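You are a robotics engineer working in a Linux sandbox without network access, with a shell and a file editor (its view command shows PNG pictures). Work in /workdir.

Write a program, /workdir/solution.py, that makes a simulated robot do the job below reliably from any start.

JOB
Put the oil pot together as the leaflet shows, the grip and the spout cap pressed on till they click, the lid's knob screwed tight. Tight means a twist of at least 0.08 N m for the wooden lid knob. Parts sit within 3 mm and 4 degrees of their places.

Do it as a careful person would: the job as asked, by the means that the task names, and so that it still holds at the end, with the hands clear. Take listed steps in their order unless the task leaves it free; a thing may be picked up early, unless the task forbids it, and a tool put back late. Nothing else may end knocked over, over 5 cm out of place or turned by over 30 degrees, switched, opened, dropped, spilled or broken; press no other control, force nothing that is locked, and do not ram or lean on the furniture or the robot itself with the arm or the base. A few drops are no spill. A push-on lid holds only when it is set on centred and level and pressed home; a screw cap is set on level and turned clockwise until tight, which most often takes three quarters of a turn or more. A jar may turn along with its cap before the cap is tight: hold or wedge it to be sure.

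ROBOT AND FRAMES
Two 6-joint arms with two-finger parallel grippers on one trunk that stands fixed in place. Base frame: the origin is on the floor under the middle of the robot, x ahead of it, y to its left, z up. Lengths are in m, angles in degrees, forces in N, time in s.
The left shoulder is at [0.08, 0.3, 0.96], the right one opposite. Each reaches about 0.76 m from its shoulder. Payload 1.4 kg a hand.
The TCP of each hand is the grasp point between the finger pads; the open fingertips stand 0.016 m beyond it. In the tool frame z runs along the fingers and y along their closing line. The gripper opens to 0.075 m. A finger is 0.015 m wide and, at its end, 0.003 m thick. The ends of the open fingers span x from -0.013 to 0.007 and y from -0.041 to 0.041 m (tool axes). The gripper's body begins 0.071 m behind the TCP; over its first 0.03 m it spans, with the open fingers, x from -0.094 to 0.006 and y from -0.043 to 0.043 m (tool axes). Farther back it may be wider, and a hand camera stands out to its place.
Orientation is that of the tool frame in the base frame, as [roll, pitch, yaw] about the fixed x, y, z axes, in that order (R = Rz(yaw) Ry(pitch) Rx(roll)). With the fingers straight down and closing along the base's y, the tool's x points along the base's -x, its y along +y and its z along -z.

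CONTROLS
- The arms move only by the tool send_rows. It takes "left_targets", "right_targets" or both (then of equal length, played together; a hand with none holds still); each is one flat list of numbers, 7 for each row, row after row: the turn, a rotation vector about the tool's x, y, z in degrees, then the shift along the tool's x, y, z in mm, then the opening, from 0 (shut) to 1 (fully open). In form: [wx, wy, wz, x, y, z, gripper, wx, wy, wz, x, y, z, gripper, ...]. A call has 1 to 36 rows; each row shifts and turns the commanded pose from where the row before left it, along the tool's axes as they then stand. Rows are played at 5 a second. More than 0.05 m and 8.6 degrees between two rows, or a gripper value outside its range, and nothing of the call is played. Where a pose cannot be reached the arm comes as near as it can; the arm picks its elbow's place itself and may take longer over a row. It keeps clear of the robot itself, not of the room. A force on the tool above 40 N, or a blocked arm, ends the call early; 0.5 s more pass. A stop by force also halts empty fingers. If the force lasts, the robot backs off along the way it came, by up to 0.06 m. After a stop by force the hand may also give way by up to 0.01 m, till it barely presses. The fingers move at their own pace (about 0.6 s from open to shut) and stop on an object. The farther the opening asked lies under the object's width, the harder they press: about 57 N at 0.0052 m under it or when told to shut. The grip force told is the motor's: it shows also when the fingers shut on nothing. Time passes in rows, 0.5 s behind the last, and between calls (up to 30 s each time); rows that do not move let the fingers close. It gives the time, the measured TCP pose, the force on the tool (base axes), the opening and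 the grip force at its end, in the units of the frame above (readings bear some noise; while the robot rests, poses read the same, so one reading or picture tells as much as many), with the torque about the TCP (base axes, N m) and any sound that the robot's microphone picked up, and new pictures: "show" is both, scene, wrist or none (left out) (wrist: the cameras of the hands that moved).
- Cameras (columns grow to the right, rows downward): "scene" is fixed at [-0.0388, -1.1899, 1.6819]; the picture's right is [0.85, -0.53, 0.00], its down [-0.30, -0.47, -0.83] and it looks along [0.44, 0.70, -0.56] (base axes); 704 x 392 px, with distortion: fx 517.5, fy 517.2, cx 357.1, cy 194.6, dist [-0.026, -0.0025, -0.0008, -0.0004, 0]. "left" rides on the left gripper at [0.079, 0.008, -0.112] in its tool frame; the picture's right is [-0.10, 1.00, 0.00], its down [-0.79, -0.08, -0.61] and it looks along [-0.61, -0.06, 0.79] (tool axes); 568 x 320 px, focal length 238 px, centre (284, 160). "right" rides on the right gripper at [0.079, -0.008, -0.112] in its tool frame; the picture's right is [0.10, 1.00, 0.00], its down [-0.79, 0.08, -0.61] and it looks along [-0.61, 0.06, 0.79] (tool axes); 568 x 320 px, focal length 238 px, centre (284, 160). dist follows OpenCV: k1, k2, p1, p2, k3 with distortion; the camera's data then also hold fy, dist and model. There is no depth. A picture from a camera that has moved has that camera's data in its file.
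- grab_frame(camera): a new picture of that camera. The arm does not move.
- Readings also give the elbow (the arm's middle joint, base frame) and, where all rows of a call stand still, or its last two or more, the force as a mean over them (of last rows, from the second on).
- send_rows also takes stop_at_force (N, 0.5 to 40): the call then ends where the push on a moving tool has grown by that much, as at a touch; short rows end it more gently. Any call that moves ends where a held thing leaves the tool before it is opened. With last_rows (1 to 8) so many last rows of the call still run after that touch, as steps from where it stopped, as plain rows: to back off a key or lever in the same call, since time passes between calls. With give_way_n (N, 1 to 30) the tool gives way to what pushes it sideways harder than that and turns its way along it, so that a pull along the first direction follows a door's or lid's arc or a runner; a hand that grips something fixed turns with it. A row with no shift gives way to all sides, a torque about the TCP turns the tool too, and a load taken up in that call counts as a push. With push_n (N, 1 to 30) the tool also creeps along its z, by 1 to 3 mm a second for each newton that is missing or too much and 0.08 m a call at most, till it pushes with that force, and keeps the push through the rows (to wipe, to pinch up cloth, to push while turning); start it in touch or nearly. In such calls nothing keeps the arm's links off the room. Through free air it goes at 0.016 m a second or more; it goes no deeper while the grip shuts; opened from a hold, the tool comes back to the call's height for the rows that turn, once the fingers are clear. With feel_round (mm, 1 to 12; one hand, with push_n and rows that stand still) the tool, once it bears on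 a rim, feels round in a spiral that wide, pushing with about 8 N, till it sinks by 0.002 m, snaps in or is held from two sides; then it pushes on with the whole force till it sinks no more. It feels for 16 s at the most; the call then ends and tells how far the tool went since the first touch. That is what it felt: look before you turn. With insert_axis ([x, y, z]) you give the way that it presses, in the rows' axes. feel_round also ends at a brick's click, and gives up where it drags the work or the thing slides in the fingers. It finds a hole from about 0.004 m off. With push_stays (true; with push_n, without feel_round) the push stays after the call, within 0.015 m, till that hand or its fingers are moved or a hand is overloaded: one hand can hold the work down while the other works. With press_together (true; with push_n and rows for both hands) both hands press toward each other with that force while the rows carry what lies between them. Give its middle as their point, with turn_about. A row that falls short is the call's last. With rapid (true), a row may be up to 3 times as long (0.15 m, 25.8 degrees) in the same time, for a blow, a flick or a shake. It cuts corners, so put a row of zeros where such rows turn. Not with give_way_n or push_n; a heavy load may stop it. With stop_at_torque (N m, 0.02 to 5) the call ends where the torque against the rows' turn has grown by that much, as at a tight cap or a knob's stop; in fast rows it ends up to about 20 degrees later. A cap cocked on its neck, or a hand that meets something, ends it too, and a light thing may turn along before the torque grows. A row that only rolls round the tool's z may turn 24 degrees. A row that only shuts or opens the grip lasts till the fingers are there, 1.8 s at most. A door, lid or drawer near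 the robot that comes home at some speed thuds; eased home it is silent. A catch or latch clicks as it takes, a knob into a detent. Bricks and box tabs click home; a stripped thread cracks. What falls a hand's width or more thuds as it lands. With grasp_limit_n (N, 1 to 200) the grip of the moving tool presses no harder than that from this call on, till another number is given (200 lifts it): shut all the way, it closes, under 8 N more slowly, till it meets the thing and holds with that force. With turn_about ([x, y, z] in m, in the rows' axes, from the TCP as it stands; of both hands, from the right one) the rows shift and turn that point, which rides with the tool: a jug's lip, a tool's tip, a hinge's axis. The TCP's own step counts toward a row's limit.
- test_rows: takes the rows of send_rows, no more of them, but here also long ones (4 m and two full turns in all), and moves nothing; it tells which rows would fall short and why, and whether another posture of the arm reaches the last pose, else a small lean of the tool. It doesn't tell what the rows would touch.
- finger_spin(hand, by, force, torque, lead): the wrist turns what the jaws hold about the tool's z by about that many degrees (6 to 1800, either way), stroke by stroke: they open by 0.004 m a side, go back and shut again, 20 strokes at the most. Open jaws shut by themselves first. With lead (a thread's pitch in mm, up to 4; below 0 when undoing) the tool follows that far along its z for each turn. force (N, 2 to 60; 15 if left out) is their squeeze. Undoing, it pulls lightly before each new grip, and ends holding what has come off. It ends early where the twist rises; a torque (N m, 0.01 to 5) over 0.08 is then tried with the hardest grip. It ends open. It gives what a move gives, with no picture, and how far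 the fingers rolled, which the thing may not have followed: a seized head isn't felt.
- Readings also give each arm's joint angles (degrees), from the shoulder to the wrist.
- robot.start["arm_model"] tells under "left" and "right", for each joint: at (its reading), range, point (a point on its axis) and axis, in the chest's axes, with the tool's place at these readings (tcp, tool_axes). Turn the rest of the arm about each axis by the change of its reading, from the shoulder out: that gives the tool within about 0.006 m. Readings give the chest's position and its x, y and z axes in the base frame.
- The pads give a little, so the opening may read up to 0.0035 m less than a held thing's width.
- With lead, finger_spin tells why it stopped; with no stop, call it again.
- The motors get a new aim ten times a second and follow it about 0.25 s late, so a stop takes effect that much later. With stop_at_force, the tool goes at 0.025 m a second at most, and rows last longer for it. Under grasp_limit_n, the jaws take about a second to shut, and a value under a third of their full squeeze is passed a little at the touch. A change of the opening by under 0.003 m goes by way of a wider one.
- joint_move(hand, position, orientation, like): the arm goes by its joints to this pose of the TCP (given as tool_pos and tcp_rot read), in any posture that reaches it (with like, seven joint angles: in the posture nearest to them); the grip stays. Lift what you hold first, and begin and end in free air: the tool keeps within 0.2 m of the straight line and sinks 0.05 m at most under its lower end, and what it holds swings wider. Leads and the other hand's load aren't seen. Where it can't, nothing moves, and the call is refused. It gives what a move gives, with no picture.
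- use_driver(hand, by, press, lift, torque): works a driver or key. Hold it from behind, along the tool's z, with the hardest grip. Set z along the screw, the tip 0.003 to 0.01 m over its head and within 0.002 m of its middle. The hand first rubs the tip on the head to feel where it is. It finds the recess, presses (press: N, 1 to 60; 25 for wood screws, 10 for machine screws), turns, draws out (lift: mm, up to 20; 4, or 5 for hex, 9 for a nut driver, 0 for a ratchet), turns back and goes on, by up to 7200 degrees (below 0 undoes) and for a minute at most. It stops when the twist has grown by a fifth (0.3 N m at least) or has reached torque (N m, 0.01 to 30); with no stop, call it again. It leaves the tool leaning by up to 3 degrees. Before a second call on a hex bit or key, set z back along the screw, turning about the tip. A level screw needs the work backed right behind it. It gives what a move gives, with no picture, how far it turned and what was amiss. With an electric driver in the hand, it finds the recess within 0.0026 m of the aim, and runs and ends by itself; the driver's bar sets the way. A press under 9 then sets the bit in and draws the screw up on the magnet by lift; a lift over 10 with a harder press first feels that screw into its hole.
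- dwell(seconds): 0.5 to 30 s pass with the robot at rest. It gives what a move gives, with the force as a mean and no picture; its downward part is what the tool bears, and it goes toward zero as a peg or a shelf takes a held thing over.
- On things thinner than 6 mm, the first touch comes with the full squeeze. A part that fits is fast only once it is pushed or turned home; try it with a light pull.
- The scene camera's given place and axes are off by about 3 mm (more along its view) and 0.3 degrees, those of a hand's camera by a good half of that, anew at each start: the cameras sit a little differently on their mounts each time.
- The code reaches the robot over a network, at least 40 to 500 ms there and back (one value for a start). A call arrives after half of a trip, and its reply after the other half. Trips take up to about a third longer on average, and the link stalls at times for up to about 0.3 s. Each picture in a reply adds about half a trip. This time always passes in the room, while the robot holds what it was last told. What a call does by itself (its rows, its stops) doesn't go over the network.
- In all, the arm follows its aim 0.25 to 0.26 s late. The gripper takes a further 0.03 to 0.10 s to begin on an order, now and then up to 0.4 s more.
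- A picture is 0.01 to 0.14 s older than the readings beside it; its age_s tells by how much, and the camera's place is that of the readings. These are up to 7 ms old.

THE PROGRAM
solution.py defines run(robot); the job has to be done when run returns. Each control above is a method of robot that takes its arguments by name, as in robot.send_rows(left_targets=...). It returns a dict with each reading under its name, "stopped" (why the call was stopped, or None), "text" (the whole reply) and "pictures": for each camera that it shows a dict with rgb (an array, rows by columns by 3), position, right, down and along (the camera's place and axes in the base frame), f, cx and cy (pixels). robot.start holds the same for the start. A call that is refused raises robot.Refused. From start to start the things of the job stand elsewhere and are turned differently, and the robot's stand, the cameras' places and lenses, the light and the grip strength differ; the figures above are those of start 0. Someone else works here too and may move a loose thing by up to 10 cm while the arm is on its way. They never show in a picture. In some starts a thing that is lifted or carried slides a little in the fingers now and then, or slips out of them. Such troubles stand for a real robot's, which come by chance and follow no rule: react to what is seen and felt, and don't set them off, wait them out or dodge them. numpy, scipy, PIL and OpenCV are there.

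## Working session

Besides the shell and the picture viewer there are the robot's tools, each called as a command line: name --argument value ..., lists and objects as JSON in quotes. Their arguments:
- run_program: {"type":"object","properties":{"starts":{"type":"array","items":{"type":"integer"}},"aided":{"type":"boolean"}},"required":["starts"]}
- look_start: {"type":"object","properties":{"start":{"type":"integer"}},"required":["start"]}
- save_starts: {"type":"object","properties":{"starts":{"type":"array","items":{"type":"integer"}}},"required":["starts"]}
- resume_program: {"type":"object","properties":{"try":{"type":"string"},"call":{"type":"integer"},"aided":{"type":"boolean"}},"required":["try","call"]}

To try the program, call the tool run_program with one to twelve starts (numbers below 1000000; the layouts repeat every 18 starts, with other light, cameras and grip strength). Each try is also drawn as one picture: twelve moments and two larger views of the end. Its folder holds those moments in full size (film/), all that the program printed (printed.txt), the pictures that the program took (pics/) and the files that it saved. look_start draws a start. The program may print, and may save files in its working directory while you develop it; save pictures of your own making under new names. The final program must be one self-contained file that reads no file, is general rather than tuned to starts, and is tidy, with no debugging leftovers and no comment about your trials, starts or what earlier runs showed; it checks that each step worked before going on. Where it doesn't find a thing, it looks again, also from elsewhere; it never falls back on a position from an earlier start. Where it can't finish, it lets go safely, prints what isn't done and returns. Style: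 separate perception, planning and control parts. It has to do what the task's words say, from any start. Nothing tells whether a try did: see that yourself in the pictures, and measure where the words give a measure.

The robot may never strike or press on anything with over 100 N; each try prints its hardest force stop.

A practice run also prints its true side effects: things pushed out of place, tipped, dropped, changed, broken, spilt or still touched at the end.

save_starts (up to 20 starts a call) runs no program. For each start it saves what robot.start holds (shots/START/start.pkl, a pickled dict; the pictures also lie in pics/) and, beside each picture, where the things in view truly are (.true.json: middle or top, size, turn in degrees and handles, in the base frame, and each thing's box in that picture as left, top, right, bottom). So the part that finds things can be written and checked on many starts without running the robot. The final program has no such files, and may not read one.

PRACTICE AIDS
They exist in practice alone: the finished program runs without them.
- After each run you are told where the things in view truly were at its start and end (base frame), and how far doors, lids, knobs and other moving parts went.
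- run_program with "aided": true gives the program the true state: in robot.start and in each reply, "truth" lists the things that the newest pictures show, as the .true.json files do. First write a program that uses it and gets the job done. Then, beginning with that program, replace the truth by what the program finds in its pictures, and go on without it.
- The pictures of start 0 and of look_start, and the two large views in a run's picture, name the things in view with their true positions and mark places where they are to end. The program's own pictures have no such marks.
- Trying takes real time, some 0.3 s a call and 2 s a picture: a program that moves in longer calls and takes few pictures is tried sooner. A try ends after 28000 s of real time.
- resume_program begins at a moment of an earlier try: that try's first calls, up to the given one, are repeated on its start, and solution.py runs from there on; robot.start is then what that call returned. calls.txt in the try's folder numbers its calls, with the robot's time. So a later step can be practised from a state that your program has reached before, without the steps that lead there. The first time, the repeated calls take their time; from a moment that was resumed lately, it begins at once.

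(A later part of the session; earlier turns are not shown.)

```bash
cd /workdir && wc -l src/* && cat src/g_arm.py src/i_job.py
```

```text
   293 src/a_geometry.py
    95 src/b_shapes.py
   285 src/c_vision.py
   176 src/d_filter.py
   391 src/e_scene.py
   360 src/f_planning.py
   188 src/g_arm.py
   149 src/h_lookout.py
   339 src/i_job.py
  2276 total
# ======================================================================================
# Control: the arms
# ======================================================================================

class Setback(Exception):
    """A step went wrong in a way that a fresh attempt may mend."""


class Arm:
    """Moves one hand to true poses, allowing for the errors of its readings and its soft joints."""

    STIFFNESS = np.array([80, 80, 80, 40, 10, 10])  # N m for each radian that a joint lags
    TOUCH = 0.012  # the lag of a hand that has met something

    def __init__(self, robot, scene, hand):
        self.robot, self.scene, self.hand = robot, scene, hand
        self.aim = self.reading.pose
        self.opening = FULL_OPENING
        self.reply, self.clicked = None, False

    @property
    def reading(self):
        return self.scene.readings[self.hand]

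    @property
    def pose(self):
        return self.scene.pose(self.hand)

    @property
    def lag(self):
        """How far the hand is held off its aim; it presses the harder the farther that is."""
        return (self.reading.pose - self.aim)[:3, 3]

    def play(self, aims, rest=0, stride=0.03, swing=8 * DEG, **options):
        """Sends the commanded pose through the aims. Gives why it was stopped, or None."""
        rows, reached = [], []
        for aim in aims:
            start = reached[-1] if reached else self.aim
            step = pose_to_step(inverse(start) @ aim)
            count = int(max(length(step[:3]) / stride, length(step[3:]) / swing)) + 1
            reached += [start @ step_to_pose(step * (k + 1) / count) for k in range(count)]
        reached += [reached[-1] if reached else self.aim] * rest
        for before, after in zip([self.aim] + reached, reached):
            step = pose_to_step(inverse(before) @ after)
            rows.append([*step[3:] / DEG, *step[:3] / MM, self.opening / FULL_OPENING])
        for first in range(0, len(rows), 36):
            targets = {self.hand + "_targets": np.ravel(rows[first:first + 36]).tolist()}
            self.reply = self.robot.send_rows(**targets, **options)
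            self.scene.note(self.reply)
            self.clicked |= re.search("heard:.*(snap|click)", self.reply["text"]) is not None
            self.aim = reached[:first + 36][-1]
            if self.reply["stopped"] or "out of reach" in self.reply["text"]:
                self.aim = self.reading.pose
                return self.reply["stopped"] or f"the {self.hand} hand is at the end of its reach"
        return None

    def move(self, aims, **options):
        stopped = self.play(aims, **options)
        if stopped:
            raise Setback(stopped)

    def follow(self, path, rest=2, **options):
        self.move([self.scene.aim_for(self.hand, pose) for pose in path], rest=rest, **options)

    def picture(self):
        """A picture from the hand's camera, taken at rest."""
        for _ in range(4):
            before = self.reading.pose
            self.play([], rest=1, show="wrist")
            if length((self.reading.pose - before)[:3, 3]) < 1.2 * MM:
                break
        return self.reply["pictures"][self.hand]

    def travel(self, goal, opening=None):
        """Goes to the pose by a clear route, with the fingers set to the opening on the way."""
        opening = self.opening if opening is None else min(opening, FULL_OPENING)
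        path = Space(self.scene, self.hand).route(goal, max(opening, self.reading.opening))
        if path is None:
            raise Setback(f"the {self.hand} hand has no clear way")
        self.opening = opening
        self.follow(path, rest=3)
        if length(self.lag) > 0.012:
            self.aim = self.reading.pose
            self.follow([goal])

    def error(self, goal):
        """The shift and turn (base axes) that the hand lacks to the goal."""
        pose = self.pose
        return np.r_[(goal - pose)[:3, 3], rotation_vector(goal[:3, :3] @ pose[:3, :3].T)]

    def nudge(self, step, stride=0.008, **options):
        """Shifts and turns the aim so that the hand truly moves by this step (base axes)."""
        pose = self.pose
        goal = frame(pose[:3, 3] + step[:3], rotation(step[3:]) @ pose[:3, :3])
        change = inverse(self.scene.aim_for(self.hand, pose)) @ self.scene.aim_for(self.hand, goal)
        self.move([self.aim @ change], stride=stride, **options)

    def rise(self, height):
        top = self.pose[2, 3] + height
        for _ in range(2):
            if top - self.pose[2, 3] > min(height / 2, 0.008):
                self.nudge(np.r_[UP * (top - self.pose[2, 3]), 0, 0, 0], rest=1)

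    def settle(self, goal, level=0.8 * MM, height=1.5 * MM, attempts=8):
        """Corrects the aim till the hand truly rests at the goal."""
        for _ in range(attempts):
            error = self.error(goal)
            there = length(error[:2]) < level and abs(error[2]) < height and length(error[3:]) < 0.8 * DEG
            if there or length(self.lag) > 0.014:
                return
            self.nudge(error * min(0.8, 0.006 / length(error[:3])))

    def sink(self, goal, near=0.8 * MM):
        """Feels its way straight down till it is so near the goal or bears on something. Gives the height left."""
        for _ in range(60):
            error = self.error(goal)
            left, bearing = -error[2], self.lag[2] > 0.006
            if self.lag[2] > self.TOUCH or left < near:
                break
            down = np.clip(left / 2, 3 * MM if bearing else min(left, 2 * MM), 6 * MM)
            self.nudge(np.r_[0.6 * error[:2], 0, 0.5 * error[3:]] * (0.4 if bearing else 1) - np.r_[UP * down, 0, 0, 0])
        return -self.error(goal)[2]

    def pressing(self, reading, point, force):
        """The aim that makes a hand, which is read at this pose, bear on the point with the force (base axes)."""
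        chain = self.scene.chains[self.hand]
        joints = chain.solve(reading)
        tool, twists, _ = chain.forward(joints)
        torques = twists.T @ np.r_[force, np.cross(point, force)]
        return chain.forward(joints + torques / self.STIFFNESS)[0] @ inverse(tool) @ reading

    def press(self, point, force):
        self.move([self.pressing(self.reading.pose, point, -UP * force)], stride=0.01)

    def ease(self):
        """Stops pressing."""
        if self.lag[2] > 4.5 * MM or length(self.lag[:2]) > 4.5 * MM:
            self.press(self.pose[:3, 3], 0.5)

    def twist(self, axis, angle, shift, force, pace, **options):
        """Turns the hand clockwise about an upright axis, pressing down and shifting it on the way.

        Tells whether the growing torque stopped it.
        """
        start, count = self.pose, int(angle / pace) + 1
        self.press(axis, force)
        path = [shifted(turned(start, axis, -angle * share), shift * share) for share in np.arange(1, count + 1) / count]
        aims = [self.pressing(self.scene.aim_for(self.hand, pose), axis, -UP * force) for pose in path]
        stopped = self.play(aims, **options)
        if stopped and "torque" not in stopped:
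            raise Setback(stopped)
        self.ease()
        return bool(stopped)

    def set_fingers(self, opening, **options):
        self.opening = min(opening, FULL_OPENING)
        self.play([], rest=2, **options)

    def holds(self, name):
        width = PINCHES[name].width
        return self.opening == 0 and max(width - 5 * MM, 1.3 * MM) < self.reading.opening < width + 5 * MM

    def pinch(self, name):
        opening = self.opening
        self.set_fingers(0.0, grasp_limit_n=40)
        if not self.holds(name):
            self.set_fingers(opening)
            self.scene.doubt(name)
            raise Setback(f"the fingers missed the {name}")

    def release(self, name, rise):
        """Stops pressing, opens the fingers a little and lifts them off the part."""
        with contextlib.suppress(Setback):
            self.ease()
        self.set_fingers(PINCHES[name].width + 2 * (RELEASE if name == "cartridge" else 0.005))
        self.rise(rise)

    def back_off(self):
        """Stops pressing and rises till the hand, and what it holds, are clear of things."""
        self.ease()
        space, height = Space(self.scene, self.hand, other_arm=False), 0.0
        while (height < 0.1 and space.gap(raised(self.pose, height), self.reading.opening) < 0.012
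               and np.isfinite(space.strain(raised(self.pose, height + 0.005), DEG))):
            height += 0.005
        if height:
            self.rise(height)


# ======================================================================================
# Control: the job
# ======================================================================================

class Job:
    """The steps of the leaflet. Each step's method does one move and tells whether the step is then done."""

    ATTEMPTS = 16

    def __init__(self, robot):
        self.troubles = (Setback, robot.Refused)
        self.scene = Scene({hand: Chain(robot.start, hand) for hand in HANDS})
        self.scene.note(robot.start)
        self.arms = {hand: Arm(robot, self.scene, hand) for hand in HANDS}
        self.lookout = Lookout(robot, self.scene, self.arms)
        self.slides = []  # the parts that have been shifted where they sit
        self.screwed = 0.0  # how far the knob has turned freely
        self.needs_regrip = False

    # Taking

    def check_unmoved(self, name, before, verdicts):
        """Gives up the move unless the part is still about where it was."""
        scene = self.scene
        step = pose_to_step(inverse(before) @ scene.pose(name)) * [1, 1, 1, 0.05, 0.05, 0.05]
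        if scene.stack_verdict(name, verdicts) is False or length(step) > 0.012 or scene.root(name) in scene.unsure:
            scene.doubt(name)
            raise Setback(f"the {name} is not where it was")

    def reach_round(self, name, stop, carry):
        """Brings the open fingers round the part, looking at it on the way. Gives the arm."""
        if carry.hand is None:
            raise Setback(f"neither hand can get at the {name}")
        scene, arm = self.scene, self.arms[carry.hand]
        self.lookout.park(other_hand(arm.hand))
        arm.travel(raised(stop.pose @ carry.pick, stop.rise), stop.opening)
        overlap = apply(stop.pose, SHAPES[name].skin())[:, 2].max() - apply(stop.pose @ carry.pick, TIP_CORNERS)[:, 2].min()
        clear = min(overlap + 0.012, stop.rise)
        for heights in ([clear], [clear, 0.012]):
            self.check_unmoved(name, stop.pose, self.lookout.look(arm.hand))
            tool = scene.pose(name) @ carry.pick
            arm.follow([raised(tool, height) for height in heights], stride=0.012)
        if arm.sink(tool) > 2 * MM:  # a finger has met something beside the part
            arm.ease()
            arm.settle(raised(tool, 0.009), attempts=4)
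            arm.set_fingers(PINCHES[name].width + 2 * TIGHT_PLAY)
            arm.sink(tool)
        arm.ease()
        arm.settle(tool, 1.2 * MM, 2 * MM, 4)
        if length(arm.error(tool)[:3]) > 5 * MM:
            scene.doubt(name)
            raise Setback(f"the fingers do not get round the {name}")
        return arm

    def grasp(self, name, stop, carry):
        """Shuts the fingers on the part. Gives the arm, and the part's pose in the hand as the pads square it."""
        arm = self.reach_round(name, stop, carry)
        arm.pinch(name)
        error = pose_to_step(inverse(arm.pose) @ self.scene.pose(name) @ carry.pick)
        return arm, step_to_pose(error * [1, 0, 1, 0, 1, 0]) @ inverse(carry.pick)

    def take(self, name):
        stop, carry = plan_taking(self.scene, name)
        arm, hold = self.grasp(name, stop, carry)
        self.scene.pick_up(name, arm.hand, hold)
        self.needs_regrip = False
        arm.rise(stop.rise)
        self.lookout.look(arm.hand)

    # Putting

    def approach(self, name, stop):
        """Carries the held part to over the stop. Gives the turn that it has there about its own axis."""
        arm = self.arms[self.scene.carrier[name]]
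        tool = stop.best((arm.hand, 0))[1]
        self.lookout.park(other_hand(arm.hand))
        arm.travel(raised(stop.pose @ tool, stop.rise))
        self.scene.slacken(name)
        return upright((0, 0, 0), yaw_of(tool @ self.scene.local[name]))

    def put_down(self, name, pose):
        """Sets the held part on the board."""
        scene, arm = self.scene, self.arms[self.scene.carrier[name]]
        if pose is None:
            raise Setback(f"the {name} cannot be put down as it is held")
        spin = self.approach(name, Stop(scene, name, pose, LIFT, RELEASE, holding(scene, name)))
        self.lookout.look(arm.hand)
        tool = pose @ spin @ inverse(scene.local[name])
        arm.follow([raised(tool, 0.012)], stride=0.012)
        if arm.sink(raised(tool, -MM)) > 7 * MM:
            raise Setback(f"something is under the {name}")
        scene.leave_on_board(name)
        arm.release(name, LIFT)
        self.lookout.look(arm.hand)

    def line_up(self, name, stop):
        """Holds the part just over its seat. Gives the tool's pose with the part home, and the cameras that watch."""
        scene, arm, seat = self.scene, self.arms[self.scene.carrier[name]], SEATS[name]
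        pot = scene.pose("pot")
        spin = self.approach(name, stop)
        scene.loosen("pot", spread(1, 0, 0, 0.5))
        self.check_unmoved("pot", pot, self.lookout.look(arm.hand))
        cameras = self.lookout.watch(arm.hand, raised(seat_pose(scene, name), seat.depth)[:3, 3])
        for watching in (cameras[1:], cameras):
            for camera in watching:
                self.lookout.look(camera)
            self.check_unmoved("pot", pot, {})
            tool = seat_pose(scene, name) @ spin @ inverse(scene.local[name])
            if length(arm.error(raised(tool, seat.depth + 0.008))[:3]) > 0.012:
                arm.follow([raised(tool, seat.depth + 0.010)], stride=0.012)
            arm.settle(raised(tool, seat.depth + 0.006), 0.8 * MM, 2.5 * MM)
            scene.slacken(name, 0.3)
        return tool, cameras

    def press_on(self, arm, name, tool):
        """Slides the part onto its post, and presses harder and harder till it clicks.

        The push slants toward the pot's foot and against any drift, so that the pot neither tips nor swivels.
        """
        if arm.sink(raised(tool, -4 * MM)) > 0.012 and not arm.clicked:
            raise Setback(f"the {name} does not go on")
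        touching, point = arm.reading.pose, self.scene.pose(name)[:3, 3]
        slant = -UP - 0.3 * np.sign(SEATS[name].foot[0]) * self.scene.pose("pot")[:3, 0]
        self.needs_regrip = True  # if it does not click, the push may have cocked it between the pads
        for force in (3, 4.5, 6, 7.5, 9, 10.5, 12, 13.5, 15):
            back = arm.error(tool)[:3]
            if arm.clicked or back[2] > 7 * MM or length(back[:2]) > 0.011:  # any farther, the pot is giving way
                break
            arm.move([arm.pressing(touching, point, slant * force + back * [400, 400, 0])], stride=0.01)
        if not arm.clicked:
            raise Setback(f"the {name} did not click")

    def lower_in(self, arm, name, tool):
        """Lowers the part into its seat, or as far as there is room to open the fingers."""
        space, opening = Space(self.scene, arm.hand, [name]), PINCHES[name].width + 2 * RELEASE
        heights = np.arange(22 if name == "cartridge" else 0) * MM
        short = max((height for height in heights if space.gap(raised(tool, height), opening) < 2 * MM), default=0)
        tool = raised(tool, 0.8 * MM if name in LOOSE else short)  # pressing would push what has play aside
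        if arm.sink(tool) > SEATS[name].proud:
            raise Setback(f"the {name} does not go in")
        if name in LOOSE:
            arm.settle(tool, attempts=4)

    def put_on(self, name, stop):
        scene, arm = self.scene, self.arms[self.scene.carrier[name]]
        tool, cameras = self.line_up(name, stop)
        try:
            (self.press_on if name in CLICKING else self.lower_in)(arm, name, tool)
        except Setback:
            if not arm.clicked:
                scene.loosen("pot", spread(3, 0, 0, 4))
                arm.ease()
                arm.rise(max(arm.error(tool)[2] + SEATS[name].depth, 0) + 0.018)
                raise
        scene.leave_on_pot(name)
        arm.release(name, max(SEATS[name].depth + arm.error(tool)[2], 0.03))
        if not any([self.lookout.look(camera).get(name) for camera in cameras] + [arm.clicked]):
            if not self.lookout.inspect(name):
                scene.lose(name)

    def is_seated(self, name):
        scene = self.scene
        if scene.root(name) != "pot":
            return False
        if name in CLICKING:
            return any(arm.clicked for arm in self.arms.values())
        return (scene.local[name][2, 3] - SEATS[name].foot[2] < SEATS[name].proud
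                and tilt_of(scene.local[name]) < (8 if name == "knob" else 3.5) * DEG)

    # Shifting

    def slide(self, name):
        """Sets a part straight where it sits, pinching its handle. Tells whether a hand could get at that."""
        scene, handle = self.scene, HANDLES[name]
        stop = Stop(scene, handle, scene.pose(handle), 0.03, PINCHES[handle].play)
        carry = plan_carry(handle, stop, stop)
        if carry.hand is None:
            return False
        arm, hold = self.grasp(handle, stop, carry)
        try:
            tool = scene.pose("pot") @ plan_straightening(scene, name) @ inverse(hold)
            way = arm.error(tool)[:3] * [1, 1, 0]
            beyond = shifted(tool, way / length(way) * 1.5 * MM * (name == "lid"))  # takes the strainer along
            arm.nudge(0.9 * arm.error(beyond), stride=0.004)
            for goal in (beyond, tool):
                arm.settle(goal, 0.6 * MM)
        finally:
            scene.leave_shifted(name, arm.pose @ hold)
            arm.release(handle, stop.rise)
        return True

    def push_tab(self):
        """Turns the strainer straight by pushing its tab with one fingertip. Tells whether a hand could get at it."""
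        scene = self.scene
        way = -np.sign(scene.misfit("strainer")[5])
        hand, touch = plan_push(scene, way)
        if hand is None:
            return False
        arm, start = self.arms[hand], shifted(touch, [-way * RUN_UP, 0, 0])
        self.lookout.park(other_hand(hand))
        arm.travel(raised(scene.pose("strainer") @ start, 0.025), FULL_OPENING)
        self.lookout.look(hand)
        arm.settle(raised(scene.pose("strainer") @ start, 0.016), 1.5 * MM, 3 * MM)
        if arm.sink(scene.pose("strainer") @ start) > 3 * MM:
            raise Setback("the finger does not get beside the strainer's tab")
        straight = scene.pose("pot") @ frame(foot_on_pot("strainer") + [way * 1.5 * MM, 0, 0])  # it shifts by its play
        arm.nudge(0.8 * arm.error(straight @ touch), stride=0.003)
        arm.settle(straight @ touch, MM, 2.5 * MM, 4)
        scene.leave_shifted("strainer", straight)
        arm.nudge(arm.error(straight @ start))
        arm.rise(0.025)
        return True

    # Screwing

    def stroke(self, arm, middle, angle, force, pace, **options):
        """Grips the knob anew and turns it, pressing the lid down so that it holds still. Tells whether it stopped."""
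        scene = self.scene
        axis = seat_pose(scene, "knob")[:3, 3]
        start = turned(shifted(middle, axis + UP * 2 * MM), axis, angle / 2)
        back = wrapped(yaw_of(arm.pose @ inverse(start)))
        arm.set_fingers(PINCHES["knob"].width + 2 * PINCHES["knob"].play)
        arm.follow([turned(start, axis, turn) for turn in np.linspace(back, 0, int(abs(back) / (7.5 * DEG)) + 2)[1:]], rest=1)
        arm.settle(start, 1.2 * MM, 2 * MM, 3)
        arm.pinch("knob")
        scene.stir()
        scene.loosen("pot", spread(0.4, 0, 0, 0.4))
        self.lookout.look(arm.hand)
        axis = scene.pose("knob")[:3, 3]
        inward = np.clip(2 * (scene.pose("pot")[:3, 3] - axis), -5 * MM, 5 * MM) * [1, 1, 0]
        return arm.twist(axis, angle, inward, force, pace, **options)

    def screw(self):
        """Turns the knob till it is snug, and gives it the last twist. Tells whether it is tight."""
        scene = self.scene
        hand, middle, sweep = plan_strokes(scene)
        if hand is None:
            raise Setback("neither hand can turn the knob")
        stop = Stop(scene, "knob", scene.pose("knob"), 0.03, PINCHES["knob"].play)
        arm = self.reach_round("knob", stop, Carry(0, hand, inverse(stop.pose) @ shifted(middle, stop.pose[:3, 3])))
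        try:
            for _ in range(round(1440 * DEG / sweep)):
                if not self.stroke(arm, middle, sweep, 7, 5 * DEG, stop_at_torque=0.05):
                    self.screwed += sweep
                elif self.screwed > 180 * DEG:  # a knob that stops sooner is cocked rather than snug
                    self.stroke(arm, middle, 26 * DEG, 13, 2 * DEG)
                    if self.stroke(arm, middle, 20 * DEG, 13, 1.5 * DEG, stop_at_torque=TIGHT_TWIST):
                        return True
            return False
        finally:
            scene.stir()
            scene.loosen("pot", spread(1.5, 0, 0, 1.5))
            arm.release("knob", stop.rise)

    # The steps

    def mount(self, name):
        scene = self.scene
        self.lookout.locate("pot")
        self.lookout.locate(name)
        if self.is_seated(name):
            return name != "strainer" or self.square_up(0.7, "strainer")
        if scene.carrier[name] not in HANDS:
            self.take(name)
        holds = holding(scene, name)
        stop = seat_stop(scene, name, holds)
        if plan_carry(name, stop, stop).hand and not self.needs_regrip:
            self.put_on(name, stop)
        else:
            self.needs_regrip = False
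            self.put_down(name, plan_relay(scene, name, None, holds)[1])
        return False

    def tighten(self):
        return self.mount("knob") and self.screw()

    def square_up(self, share, *names):
        """Straightens a part that is off by over this share of what the job allows; each time the share grows."""
        scene = self.scene
        self.lookout.locate("pot")
        self.lookout.inspect_top()
        for name in names:
            off = scene.offset(name) > min(share + 0.1 * self.slides.count(name), 1)
            if off and (self.slide(name) or name == "strainer" and self.push_tab()):
                self.slides.append(name)
                return False
        return all(scene.offset(name) < 1 for name in names)

    def withdraw(self):
        """Sets down what is still held, and takes the hands clear."""
        for hand in HANDS:
            name = self.scene.held_by(hand)
            if name:
                self.put_down(name, plan_aside(self.scene, name))
        for hand in HANDS:
            self.lookout.park(hand)
        return True

    def recover(self):
        """After a setback: notes what has slipped out of the fingers, and backs the hands off."""
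        for arm in self.arms.values():
            name = self.scene.held_by(arm.hand)
            self.scene.mishaps[arm.hand].append(arm.reading.joints)
            with contextlib.suppress(*self.troubles):
                if name in CLICKING and arm.clicked:
                    self.scene.leave_on_pot(name)
                    arm.release(name, SEATS[name].depth)
                elif name and not arm.holds(name):
                    self.scene.lose(name)
                arm.back_off()

    def attempt(self, step):
        """Repeats the step, recovering from setbacks, till it is done. Tells whether it is."""
        for arm in self.arms.values():
            arm.clicked = False
            self.scene.mishaps[arm.hand].clear()
        for _ in range(self.ATTEMPTS):
            try:
                if step():
                    return True
            except self.troubles as trouble:
                print(f"Setback: {trouble}.")
                self.recover()
        return False

    def run(self):
        steps = [("find the parts", self.lookout.survey)]
        steps += [(f"put the {name} on", functools.partial(self.mount, name)) for name in SEATS]
        steps += [("screw the knob tight", self.tighten),
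                  ("set the strainer and the lid straight", functools.partial(self.square_up, 0.55, "strainer", "lid"))]
        while steps and self.attempt(steps[0][1]):
            print(f"Done: {steps.pop(0)[0]}.")
        if not self.attempt(self.withdraw):
            steps.append(("take the hands clear", None))
        print("Not done: " + "; ".join(text for text, _ in steps) + "." if steps else "The oil pot is put together.")


def run(robot):
    Job(robot).run()
```

```bash
cd /workdir && cat src/h_lookout.py
```

```text
# ======================================================================================
# Control: looking
# ======================================================================================

class Lookout:
    """Moves the cameras about till the scene knows where a part is."""

    def __init__(self, robot, scene, arms):
        self.robot, self.scene, self.arms = robot, scene, arms

    def picture(self, camera):
        picture = self.arms[camera].picture() if camera in HANDS else self.robot.grab_frame(camera=camera)["pictures"][camera]
        for arm in self.arms.values():
            name = self.scene.held_by(arm.hand)
            if name and not arm.holds(name):
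                raise Setback(f"the {name} has slipped out of the fingers")
        return self.scene.add_view(camera, picture)

    def look(self, camera):
        return self.scene.study(self.picture(camera))

    def park(self, hand):
        """Takes an empty hand out of the way."""
        arm, pose = self.arms[hand], rest_pose(self.scene.chains[hand])
        if length(arm.error(pose)[:3]) > 0.03 and not self.scene.held_by(hand):
            arm.travel(pose)

    def view_from(self, hand, target, distance, preference):
        """Brings the hand's camera to a view of the target. Tells whether there was one."""
        arm, space = self.arms[hand], Space(self.scene, hand)
        opening = arm.reading.opening if self.scene.held_by(hand) else FULL_OPENING
        for tool in itertools.islice(space.viewpoints(target, distance, opening, preference), 3):
            if space.route(tool, opening) is not None:
                arm.travel(tool, None if self.scene.held_by(hand) else opening)
                return True
        return False

    def watch(self, hand, target):
        """Sets the other hand's camera to see the target past this hand's fingers. Gives the cameras that watch it."""
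        own = np.arctan2(*self.scene.pose(hand)[1::-1, 0])

        def preference(heading, lean):
            return 6 * (abs(np.cos(heading - own)) - 0.55) ** 2 + 2 * abs(lean - 35 * DEG)

        return [hand, other_hand(hand)][:1 + self.view_from(other_hand(hand), target, 0.24, preference)]

    def close_views(self, target):
        """Takes pictures of the target from one side after another."""
        scene = self.scene
        for hand in sorted(HANDS, key=lambda hand: bool(scene.held_by(hand)) + length(scene.chains[hand].base - target)):
            bearing = scene.chains[hand].bearing(target)
            for turn, slant, distance in ((0, 15, 0.18), (55, 25, 0.17), (-55, 25, 0.17)):
                def preference(heading, lean):
                    return 2 * abs(heading - bearing - turn * DEG) + 2 * abs(lean - slant * DEG)

                self.park(other_hand(hand))
                if self.view_from(hand, target, distance, preference):
                    yield self.picture(hand)

    def wide_views(self):
        """Takes pictures of the whole worktop, one after another."""
        for hand in HANDS:
            self.park(hand)
        yield self.picture("scene")
        for hand, arm in self.arms.items():
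            if not self.scene.held_by(hand):
                for pose in survey_poses(self.scene, hand):
                    if Space(self.scene, hand).route(pose, FULL_OPENING) is not None:
                        arm.travel(pose, FULL_OPENING)
                        yield self.picture(hand)
                self.park(hand)

    def survey(self):
        """Raises the hands, and finds the board and as many of the parts as show."""
        scene, views = self.scene, []
        for arm in self.arms.values():
            if arm.pose[2, 3] < 0.95:
                arm.follow([shifted(arm.pose, [-0.02, 0, 0.96 - arm.pose[2, 3]])], rest=0)
        for view in self.wide_views():
            views.append(view)
            scene.find_board()
        if scene.board is None:
            raise Setback("the board is not in sight")
        for view in views:
            scene.study(view)
            scene.search_missing(view, 15, 0.7)
        scene.study(views[0])
        scene.find_board()
        for steepest, view in itertools.product((15, 180), views[1:]):
            scene.search_missing(view, steepest, 0.55)
        for name in list(scene.unsure):
            scene.unsure[name] = scene.views.index(views[0])
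            scene.make_sure(name)
        return True

    def seek(self, name):
        """Looks for a missing part: first where it last was, then all over the worktop."""
        scene = self.scene
        last = scene.pose(name) if name in scene.local else scene.dropped.get(name)
        spots = [] if last is None else [scene.floor(last[:3, 3])]
        if spots and name == "pot":
            spots = [apply(last, UP * SHAPES[name].height)]
        elif spots and scene.is_over_seat(name, last):
            spots.insert(0, self.top_of(name))
        close = [itertools.islice(self.close_views(spot), 3) for spot in spots]
        first = len(scene.views)
        for view in itertools.chain(*close, self.wide_views()):
            scene.study(view)
            if not scene.is_missing(name) or scene.search_seat(view, name) or scene.search(view, name, scene.worktop(name), 180):
                return
        if not any(scene.search(view, name, scene.worktop(name), 180, 0.4) for view in scene.views[first:]):
            scene.decoys.clear()
            raise Setback(f"the {name} is not in sight")

    def locate(self, name):
        """Makes sure where the part is, and how it stands or lies."""
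        scene = self.scene
        if scene.is_missing(name):
            self.seek(name)
        views = self.close_views(scene.middle(name))
        while not scene.make_sure(name):
            view = next(views, None)
            if view is not None:
                scene.study(view)
            if view is None or scene.is_missing(name):
                scene.disbelieve(name)
                raise Setback(f"the {name} cannot be made out")

    def top_of(self, name):
        """Where to look to see the part on the pot, and the strainer's tab with it."""
        aside = 0.035 if name in ("strainer", "lid") else 0.0
        return apply(self.scene.pose("pot"), foot_on_pot(name) + [0, -aside, SHAPES[name].height * (1 - 0.7 * (name == "lid"))])

    def inspect(self, name, count=2):
        """Measures anew how the part sits on the pot. Gives the pictures, up to so many, that showed it there."""
        views = itertools.islice(self.close_views(self.top_of(name)), count + 2)
        return list(itertools.islice((view for view in views if self.scene.study(view).get(name)), count))

    def inspect_top(self):
        """Measures anew which way the strainer's tab points and, once the lid is on, how that sits."""
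        scene, first = self.scene, len(self.scene.views)
        if scene.root("lid") == "pot":
            seen = self.inspect("lid", 4) and scene.find_turn("strainer", scene.views[first:])
        else:
            seen = self.inspect("strainer")
        if not seen:
            raise Setback("the top of the pot cannot be made out")
```

```bash
cd /workdir && cat src/e_scene.py
```

```text
# Tilts (degrees) at which parts rest other than upright: tipped over the board's edge, or lying.
TILTS = {"lid": (9,), "cartridge": (13, 90), "grip": (90,), "cap": (90, 180), "knob": (64, 90, 180), "cup": (60,)}


def resting(name, tilt, heading):
    """The part's pose, over the point under its middle, when it rests leaning toward the heading."""
    axes = rotation(UP * heading) @ rotation([0, tilt, 0])
    middle = axes[:2, 2] * SHAPES[name].height / 2
    return frame(-np.r_[middle, (SHAPES[name].skin() @ axes[2]).min()], axes)


def resting_ways(name, steepest=180):
    tilts = [tilt for tilt in (0, *TILTS.get(name, ())) if tilt <= steepest]
    return [resting(name, tilt * DEG, heading * DEG) for tilt in tilts
            for heading in range(0, 360, 360 if tilt % 180 == 0 else 60 if tilt < 20 else 15 if name == "grip" else 30)]


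class Scene(Estimate):
    """Finds the board and the parts in pictures, and keeps track of them."""

    GATE = 70
    TILE = 0.07

    def __init__(self, chains):
        super().__init__(chains)
        self.board = None
        self.views = []
        self.unsure = {}  # parts whose turn or lie is open, each with the first picture that may settle it
        self.doubts = {}  # how many pictures in a row did not show each part
        self.dropped = {}  # where parts left the fingers
        self.decoys = []  # parts, each with a place where something else was taken for it
        self.mishaps = {hand: [] for hand in HANDS}  # the postures in which something went wrong

    def shape(self, name):
        """The part's shape, without its handle or tab for as long as their direction is unknown."""
        return SHAPES[name].body if name in self.unsure else SHAPES[name]

    def middle(self, name):
        return apply(self.pose(name), UP * SHAPES[name].height / 2)

    def root(self, name):
        """The hand that carries the part, or the part at the bottom of its stack."""
        return name if self.carrier.get(name) is None else self.root(self.carrier[name])

    def stack(self, name):
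        """The part and all that has been put on it."""
        return [name] + [part for rider, carrier in self.carrier.items() if carrier == name for part in self.stack(rider)]

    def held_by(self, hand):
        return next((name for name, carrier in self.carrier.items() if carrier == hand), None)

    def whole(self, name):
        """The shape of the part's stack."""
        return SHAPES[name].carrying([(SHAPES[part], foot_on_pot(part) - foot_on_pot(name)) for part in self.stack(name)[1:]])

    def add_view(self, camera, picture):
        last_cast = next((view.cast for view in reversed(self.views) if view.camera == camera), 0.0)
        self.views.append(View(camera, picture, self.readings, last_cast))
        return self.views[-1]

    def setting(self, view):
        """The arms and the backdrop, each with its pose in the camera."""
        pieces = []
        for hand, reading in view.readings.items():
            tool, joints = self.locate(hand, view.readings)[0], self.chains[hand].forward(reading.joints)[2]
            pieces += [apply(tool, piece) for piece in hand_pieces(reading.opening) + [CAMERA + cube(0.022)]]
            pieces += [np.vstack([a + cube(0.03), b + cube(0.03)]) for a, b in zip(joints[:4], joints[1:])]
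        room = inverse(self.locate_camera(view)[0])
        return [(Hull(pieces), room), (Backdrop(self.board), room)]

    def around(self, view, name, setting):
        """All that may hide the part or show behind it."""
        return setting + [(self.shape(part), self.in_view(view, part)[0]) for part in self.local if part != name]

    def apart(self, view, name, setting):
        """The same without the part's own stack."""
        return setting + [(self.shape(part), self.in_view(view, part)[0]) for part in self.local
                          if part not in self.stack(name)]

    def find_board(self):
        """Takes the board's lowest and highest x and y from the green in all pictures."""
        cell, first = 0.005, np.array([0.15, -0.9])
        green = np.zeros((130, 360), np.uint8)
        for view in self.views:
            camera = inverse(self.locate_camera(view)[0])
            cells = np.moveaxis(np.indices(green.shape), 0, -1) * cell + first
            pixels = view.project(apply(camera, np.dstack([cells, np.full(green.shape, BOARD_TOP)])))
            colours = view.colours(pixels)
            green |= view.shows(pixels) & is_green(colours) & (hue(colours) < -0.17)
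        green = cv2.morphologyEx(green, cv2.MORPH_OPEN, np.ones((7, 7), np.uint8))
        _, labels, sizes, _ = cv2.connectedComponentsWithStats(green)
        cells = np.argwhere((labels > 0) & (sizes[labels, cv2.CC_STAT_AREA] > 300))
        if len(cells):
            self.board = np.array([cells.min(0), cells.max(0)]) * cell + first

    def over_board(self, point, margin=0.0):
        return bool(np.all((point[:2] > self.board[0] + margin) & (point[:2] < self.board[1] - margin)))

    def floor(self, point):
        """The point of the worktop under this one; along the board's edge, halfway down to the counter."""
        on_board = (self.over_board(point, 0.015) + self.over_board(point, -0.005)) / 2
        return np.r_[point[:2], COUNTER_TOP + on_board * (BOARD_TOP - COUNTER_TOP)]

    def worktop(self, name):
        """The lowest and highest x and y at which the part may rest."""
        return self.board + [[-0.035, -0.12], [0.05 - SHAPES[name].radius, 0.14]]

    def set_down(self, name, pose, level=20.0):
        """Starts the pose of a part that rests on the worktop afresh."""
        if tilt_of(pose) > 30 * DEG:
            deviation = spread(level, 3, 2, 12)
        elif tilt_of(pose) < DEG and self.over_board(pose[:3, 3], 0.03 if name == "lid" else 0.015):
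            deviation = spread(level, 0.2, 0.1, 3)
        else:
            deviation = spread(level, 4, 6, 3)
        self.place(name, None, pose, adjoint(frame(axes=pose[:3, :3].T)) * deviation)

    def slacken(self, name, scale=1.0):
        """Allows for the held part having slid between the pads or, if it is held off its middle, swung there."""
        in_tool = np.r_[np.array([1.5, 0.3, 1.5]) * MM, np.array([0.4, 2.5 if name in LOOSE else 0.5, 0.4]) * DEG]
        self.loosen(name, adjoint(inverse(self.local[name])) * in_tool * scale)

    def stir(self):
        """Allows for the loose parts on the pot having shifted within their play."""
        for name in LOOSE:
            if self.root(name) == "pot":
                self.relax(name, frame(SEATS[name].foot), [0.7, 0.7, 0, 0, 0, 1], spread(0.9, 0.25, 0.15, name == "strainer"))
        if self.root("knob") == "pot":
            self.relax("knob", frame(SEATS["knob"].foot), [0, 0, 1, 0.5, 0.5, 1], spread(0.3, 0.4, 0.5, 0))

    def pick_up(self, name, hand, hold):
        self.place(name, hand, hold, spread(0.4, 0.4, 0.3, 0.3))
        self.slacken(name)
        for record in (self.dropped, self.unsure, self.doubts):
            record.pop(name, None)

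    def leave_on_pot(self, name):
        """Takes a part that is let go to have settled in its seat."""
        yaw = yaw_of(inverse(self.pose(SEATS[name].carrier)) @ self.pose(name)) * (name == "strainer")
        self.stir()
        self.place(name, SEATS[name].carrier, upright(SEATS[name].foot, yaw), spread(1.5, 1.5, 1.5, name == "strainer"))
        self.loosen("pot", spread(2, 0, 0, 1.5))

    def leave_on_board(self, name):
        """Takes a part that is let go to have settled on the board."""
        pose = self.pose(name)
        if tilt_of(pose) < 30 * DEG:
            self.set_down(name, upright(np.r_[pose[:2, 3], BOARD_TOP], yaw_of(pose)), 4)
        else:
            self.set_down(name, pose, 8)
            self.unsure[name], self.dropped[name] = len(self.views), pose

    def leave_shifted(self, name, handle_pose):
        """Takes a part to have slid along with its handle."""
        before = self.pose(HANDLES[name])
        shift, turn = (handle_pose - before)[:3, 3] * [1, 1, 0], yaw_of(handle_pose @ inverse(before))
        pose = shifted(turned(self.pose(name), before[:3, 3], turn), shift)
        self.local[name] = inverse(self.pose(self.carrier[name])) @ pose
        self.stir()
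        self.loosen("pot", spread(1.5, 0, 0, 1.5))

    def lose(self, name):
        self.dropped[name] = self.pose(name)
        self.forget(name)

    def doubt(self, name):
        """Has the part looked at closely before it is handled again."""
        self.doubts[name] = 2
        if self.carrier[name] is None:
            self.unsure.setdefault(name, len(self.views))

    def disbelieve(self, name):
        """Has a part that could not be made out sought afresh."""
        self.doubts[name] = 2
        if name not in self.carrier.values():
            self.decoys.append((name, self.pose(name)[:2, 3]))
            self.forget(name)
            self.unsure.pop(name, None)

    def fit(self, view, name, setting, farthest):
        """Fits the part to the picture near where it is believed to be."""
        pose, twists = self.in_view(view, name)
        middle = apply(pose, UP * SHAPES[name].height / 2)
        if middle[2] < 0.04 or (view.camera in HANDS and length(middle) > 0.55):
            return None
        covariance = twists @ self.covariance @ twists.T
        doubt = np.sqrt(np.trace(covariance[:3, :3]) + np.trace(covariance[3:5, 3:5]) * SHAPES[name].extent ** 2)
        reach = int(np.clip(3 + 3 * doubt * view.focal[0] / middle[2], 4, farthest))
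        return fit_shape(view, self.shape(name), pose, 4 * covariance + np.diag(spread(1, 1, 0.5, 0.5) ** 2),
                         self.around(view, name, setting), reach, sure=self.carrier[name] in HANDS)

    def confirm(self, view, name, setting, farthest=36):
        """True if the picture shows the part where it should be, False if it plainly does not, else None."""
        fit = self.fit(view, name, setting, farthest)
        if fit is None:
            return None
        coloured, in_sight = colour_share(view, self.shape(name), fit.pose, self.around(view, name, setting))
        enough = fit.count >= (8 if self.carrier[name] in HANDS else 12)
        matches = fit.share > 0.5 and enough and (coloured > 0.6 or in_sight < 0.15)
        if matches and self.fuse(view, name, fit, self.GATE):
            return True
        plain = fit.sought >= 18 and in_sight > 0.35
        return False if plain and (matches or fit.share < 0.4 or coloured < 0.4) else None

    def sightings(self, view, name, setting, region, ways):
        """The likeliest resting poses of the part within the region (lowest and highest x and y), best first."""
        shape, camera, others = self.whole(name).body, setting[0][1], self.apart(view, name, setting)
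        lattice = view.lattice(4)
        depth = cast_all(others, view.rays(lattice.reshape(-1, 2)))[0].reshape(lattice.shape[:2])

        def is_free(pixels):
            cell = np.clip(pixels, 0, view.size - 1).astype(int) // 4
            return view.shows(pixels) & (depth[cell[..., 1], cell[..., 0]] >= Backdrop.DEPTH)

        found = []
        for x, y in itertools.product(*(np.arange(low + self.TILE / 2, high + self.TILE / 2, self.TILE)
                                        for low, high in region.T)):
            spot = np.array([x, y, BOARD_TOP])
            seen = apply(camera, spot)
            if seen[2] < 0.08 or np.abs(view.project(seen) / view.size - 0.5).max() > 0.75:
                continue
            if view.camera in HANDS and length(seen) > 0.6:
                continue
            count = int(self.TILE / max(1.7 * seen[2] / view.focal[0], 1.5 * MM)) + 1
            steps = ((np.arange(count) + 0.5) / count - 0.5) * self.TILE
            shifts = np.array(list(itertools.product(steps, steps, [0.0])))
            shifts = shifts[((spot + shifts)[:, :2] < region[1] + self.TILE / count).all(1)]
            for way in ways:
                scores = score_shifts(view, shape, camera @ shifted(way, spot), shifts @ camera[:3, :3].T, is_free)
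                pose = shifted(way, spot + shifts[scores.argmax()])
                if scores.max() > 0.3 and all(length(pose[:2, 3] - place) > 0.025 for part, place in self.decoys if part == name):
                    found.append((scores.max(), pose))
        checked = []
        for _, pose in sorted(found, key=lambda item: -item[0])[:6]:
            loose = adjoint(frame(axes=pose[:3, :3].T)) * spread(10, 3, 3, 8)
            fit = fit_shape(view, shape, camera @ pose, loose @ loose.T, others, 4)
            if fit is not None and fit.count >= 12:
                coloured, in_sight = colour_share(view, shape, fit.pose, others)
                if in_sight > 0.5 and not (name == "strainer" and self.is_lid(view, fit.pose, others)):
                    checked.append((fit.share * coloured - 0.05 * (tilt_of(pose) > DEG), pose))
        return sorted(checked, key=lambda item: -item[0])

    @staticmethod
    def is_lid(view, pose, others):
        """Whether a disc that was taken for the strainer has the lid's red rim."""
        fit = fit_shape(view, SHAPES["lid"], pose @ frame(UP * 15 * MM), np.diag(spread(5, 5, 5, 1) ** 2), others, 4)
        return fit is not None and fit.share > 0.45

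    def search(self, view, name, region, steepest=15, least_score=0.55):
        """Looks for the part on the worktop, tilted by up to so many degrees. Tells whether it was found."""
        if view.camera not in HANDS and name in ("lid", "strainer"):
            return False  # from afar they look alike
        setting = self.setting(view)
        sightings = self.sightings(view, name, setting, region, resting_ways(name, steepest))
        if not sightings or sightings[0][0] < max(least_score, 0.68 * (view.camera not in HANDS)):
            return False
        self.set_down(name, sightings[0][1])
        self.unsure[name], self.doubts[name] = self.views.index(view), 0
        for part in SHAPES:
            if self.root(part) == name and self.is_tracked(part):
                self.confirm(view, part, setting, 5)
        return True

    def search_missing(self, view, steepest, least_score):
        for name in SHAPES:
            if name not in self.local and (steepest < 30 or max(TILTS.get(name, [0])) > 30):
                self.search(view, name, self.worktop(name), steepest, least_score)

    def is_over_seat(self, name, pose):
        return name in SEATS and length(pose[:2, 3] - apply(self.pose("pot"), foot_on_pot(name))[:2]) < 0.06

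    def search_seat(self, view, name):
        """Looks whether a part that was dropped over the pot has fallen into its seat."""
        if name not in self.dropped or not self.is_over_seat(name, self.dropped[name]):
            return False
        setting = self.setting(view)
        for share in (0, 0.2, 0.4):
            self.place(name, SEATS[name].carrier, frame(SEATS[name].foot + UP * share * SEATS[name].depth), spread(6, 6, 8, 8))
            if self.confirm(view, name, setting):
                self.doubts[name] = 0
                return True
        self.forget(name)
        return False

    def recent_views(self, name, count=7):
        """The pictures since the part was found that show it largest."""
        sizes, farthest = [], 0.27 if name in ("cap", "knob") else np.inf  # from afar these look alike however they lie
        for view in self.views[self.unsure[name]:]:
            middle = apply(self.in_view(view, name)[0], UP * SHAPES[name].height / 2)
            if middle[2] > 0.05 and length(middle) < farthest and view.shows(view.project(middle)):
                sizes.append((view.focal[0] / length(middle), view))
        return [view for _, view in sorted(sizes, key=lambda item: -item[0])[:count]]

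    def find_turn(self, name, views):
        """Finds which way the pot's handle or the strainer's tab points. Tells whether that is plain."""
        turns = (np.arange(-30, 30, 0.75) if self.carrier[name] else np.arange(0, 360, 3)) * DEG
        scores = np.zeros(len(turns))
        shape = self.whole(name)
        for view in views:
            pose, others = self.in_view(view, name)[0], self.apart(view, name, self.setting(view))
            for i, turn in enumerate(turns):
                edges = visible_edges(view, shape, pose @ upright((0, 0, 0), turn), others, shape.radius + 4 * MM)
                edges = select(edges, view.shows(edges.pixels))
                if len(edges.points):
                    offsets, strength = edge_candidates(view, shape, edges, 2)
                    strength = (strength * (1 - 0.1 * offsets ** 2)).max(1)
                    scores[i] += np.where(is_telling(edges), strength - 0.2, 0.6 * (strength - 0.25)).sum()
        best = scores.argmax()
        rival = scores[np.abs(wrapped(turns - turns[best])) > 12 * DEG].max()
        plain = is_plain(scores[best], max(rival, 2), *((1.3, 5) if self.carrier[name] else (1.6, 7)))
        self.turn(name, turns[best] * plain)
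        return plain

    def find_lie(self, name, views):
        """Finds how a round part stands or lies. Tells whether that is plain."""
        views = [(view, self.setting(view)) for view in views[:3]]
        if not views:
            return False
        spot, trials = self.floor(self.middle(name)), []
        for way in resting_ways(name):
            trial = copy.copy(self)
            trial.mean, trial.covariance, trial.local = self.mean.copy(), self.covariance.copy(), dict(self.local)
            trial.set_down(name, shifted(way, spot), 6)
            for view, setting in views:
                trial.confirm(view, name, setting, 12)
            fits = [fit for fit in (trial.fit(view, name, setting, 2) for view, setting in views) if fit]
            met, sought = sum(fit.count for fit in fits), sum(fit.sought for fit in fits)
            trials.append((2 * met - sought, met / (sought + 5), trial))
            if trials[0][1] > 0.85 and name not in self.dropped:
                break
        score, share, best = max(trials, key=lambda item: item[0])
        self.mean, self.covariance, self.local = best.mean, best.covariance, best.local
        rivals = [item[0] for item in trials if tilt_of(inverse(best.pose(name)) @ item[2].pose(name)) > 25 * DEG]
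        return share > 0.55 and is_plain(score, max(rivals, default=0), 1.06, 8)

    def make_sure(self, name):
        """Tries to settle the turn or the lie of a part that was found. Tells whether it is settled."""
        find = self.find_turn if len(SHAPES[name].plates) else self.find_lie
        if name in self.unsure and find(name, self.recent_views(name)):
            del self.unsure[name]
        return name not in self.unsure

    def is_tracked(self, name):
        """Whether the part's place is known, and enough of it shows there to be fitted."""
        if name not in self.local or (name == "strainer" and name in self.carrier.values()):
            return False
        return not (self.carrier[name] in self.unsure and SEATS[name].foot[0])

    def study(self, view):
        """Checks each known part against the picture, and seeks nearby those that have left their places.

        Gives the verdict on each part.
        """
        setting = self.setting(view)
        verdicts = {name: self.confirm(view, name, setting) for name in SHAPES if self.is_tracked(name)}
        for name in list(verdicts):
            if self.carrier[name] in HANDS and verdicts[name] is False and view.camera in HANDS:
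                self.slacken(name, 4)
                verdicts[name] = self.confirm(view, name, setting)
            elif not self.carrier[name] and self.stack_verdict(name, verdicts) is False and tilt_of(self.pose(name)) < 30 * DEG:
                nearby = self.pose(name)[:2, 3] + np.array([[-0.14], [0.14]])
                verdicts[name] = self.search(view, name, np.clip(nearby, *self.worktop(name)))
        for name in verdicts:
            verdict = self.stack_verdict(name, verdicts)
            if verdict is not None and (verdict or view.camera in HANDS):
                self.doubts[name] = 0 if verdict else self.doubts.get(name, 0) + 1
        return verdicts

    def stack_verdict(self, name, verdicts):
        """The verdict on the part's stack as a whole."""
        stack = [verdicts.get(part) for part in self.stack(name)]
        return True if True in stack else False if False in stack else None

    def is_missing(self, name):
        """Whether the part was never found or was lost, or pictures have repeatedly failed to show it."""
        return name not in self.local or (self.carrier[name] not in HANDS and self.doubts.get(name, 0) > 1)

    def misfit(self, name):
        """The shift and turn (pot's axes) by which the part is off its place."""
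        return pose_to_step(inverse(self.pose("pot") @ frame(foot_on_pot(name))) @ self.pose(name))

    def offset(self, name):
        """How far the strainer is turned, or another part shifted, from its place, as a share of what the job allows."""
        misfit = self.misfit(name)
        return abs(misfit[5]) / ALLOWED_TURN if name == "strainer" else length(misfit[:2]) / ALLOWED_SHIFT


def is_plain(score, rival, ratio, lead):
    return score > max(ratio * rival, rival + lead)
```

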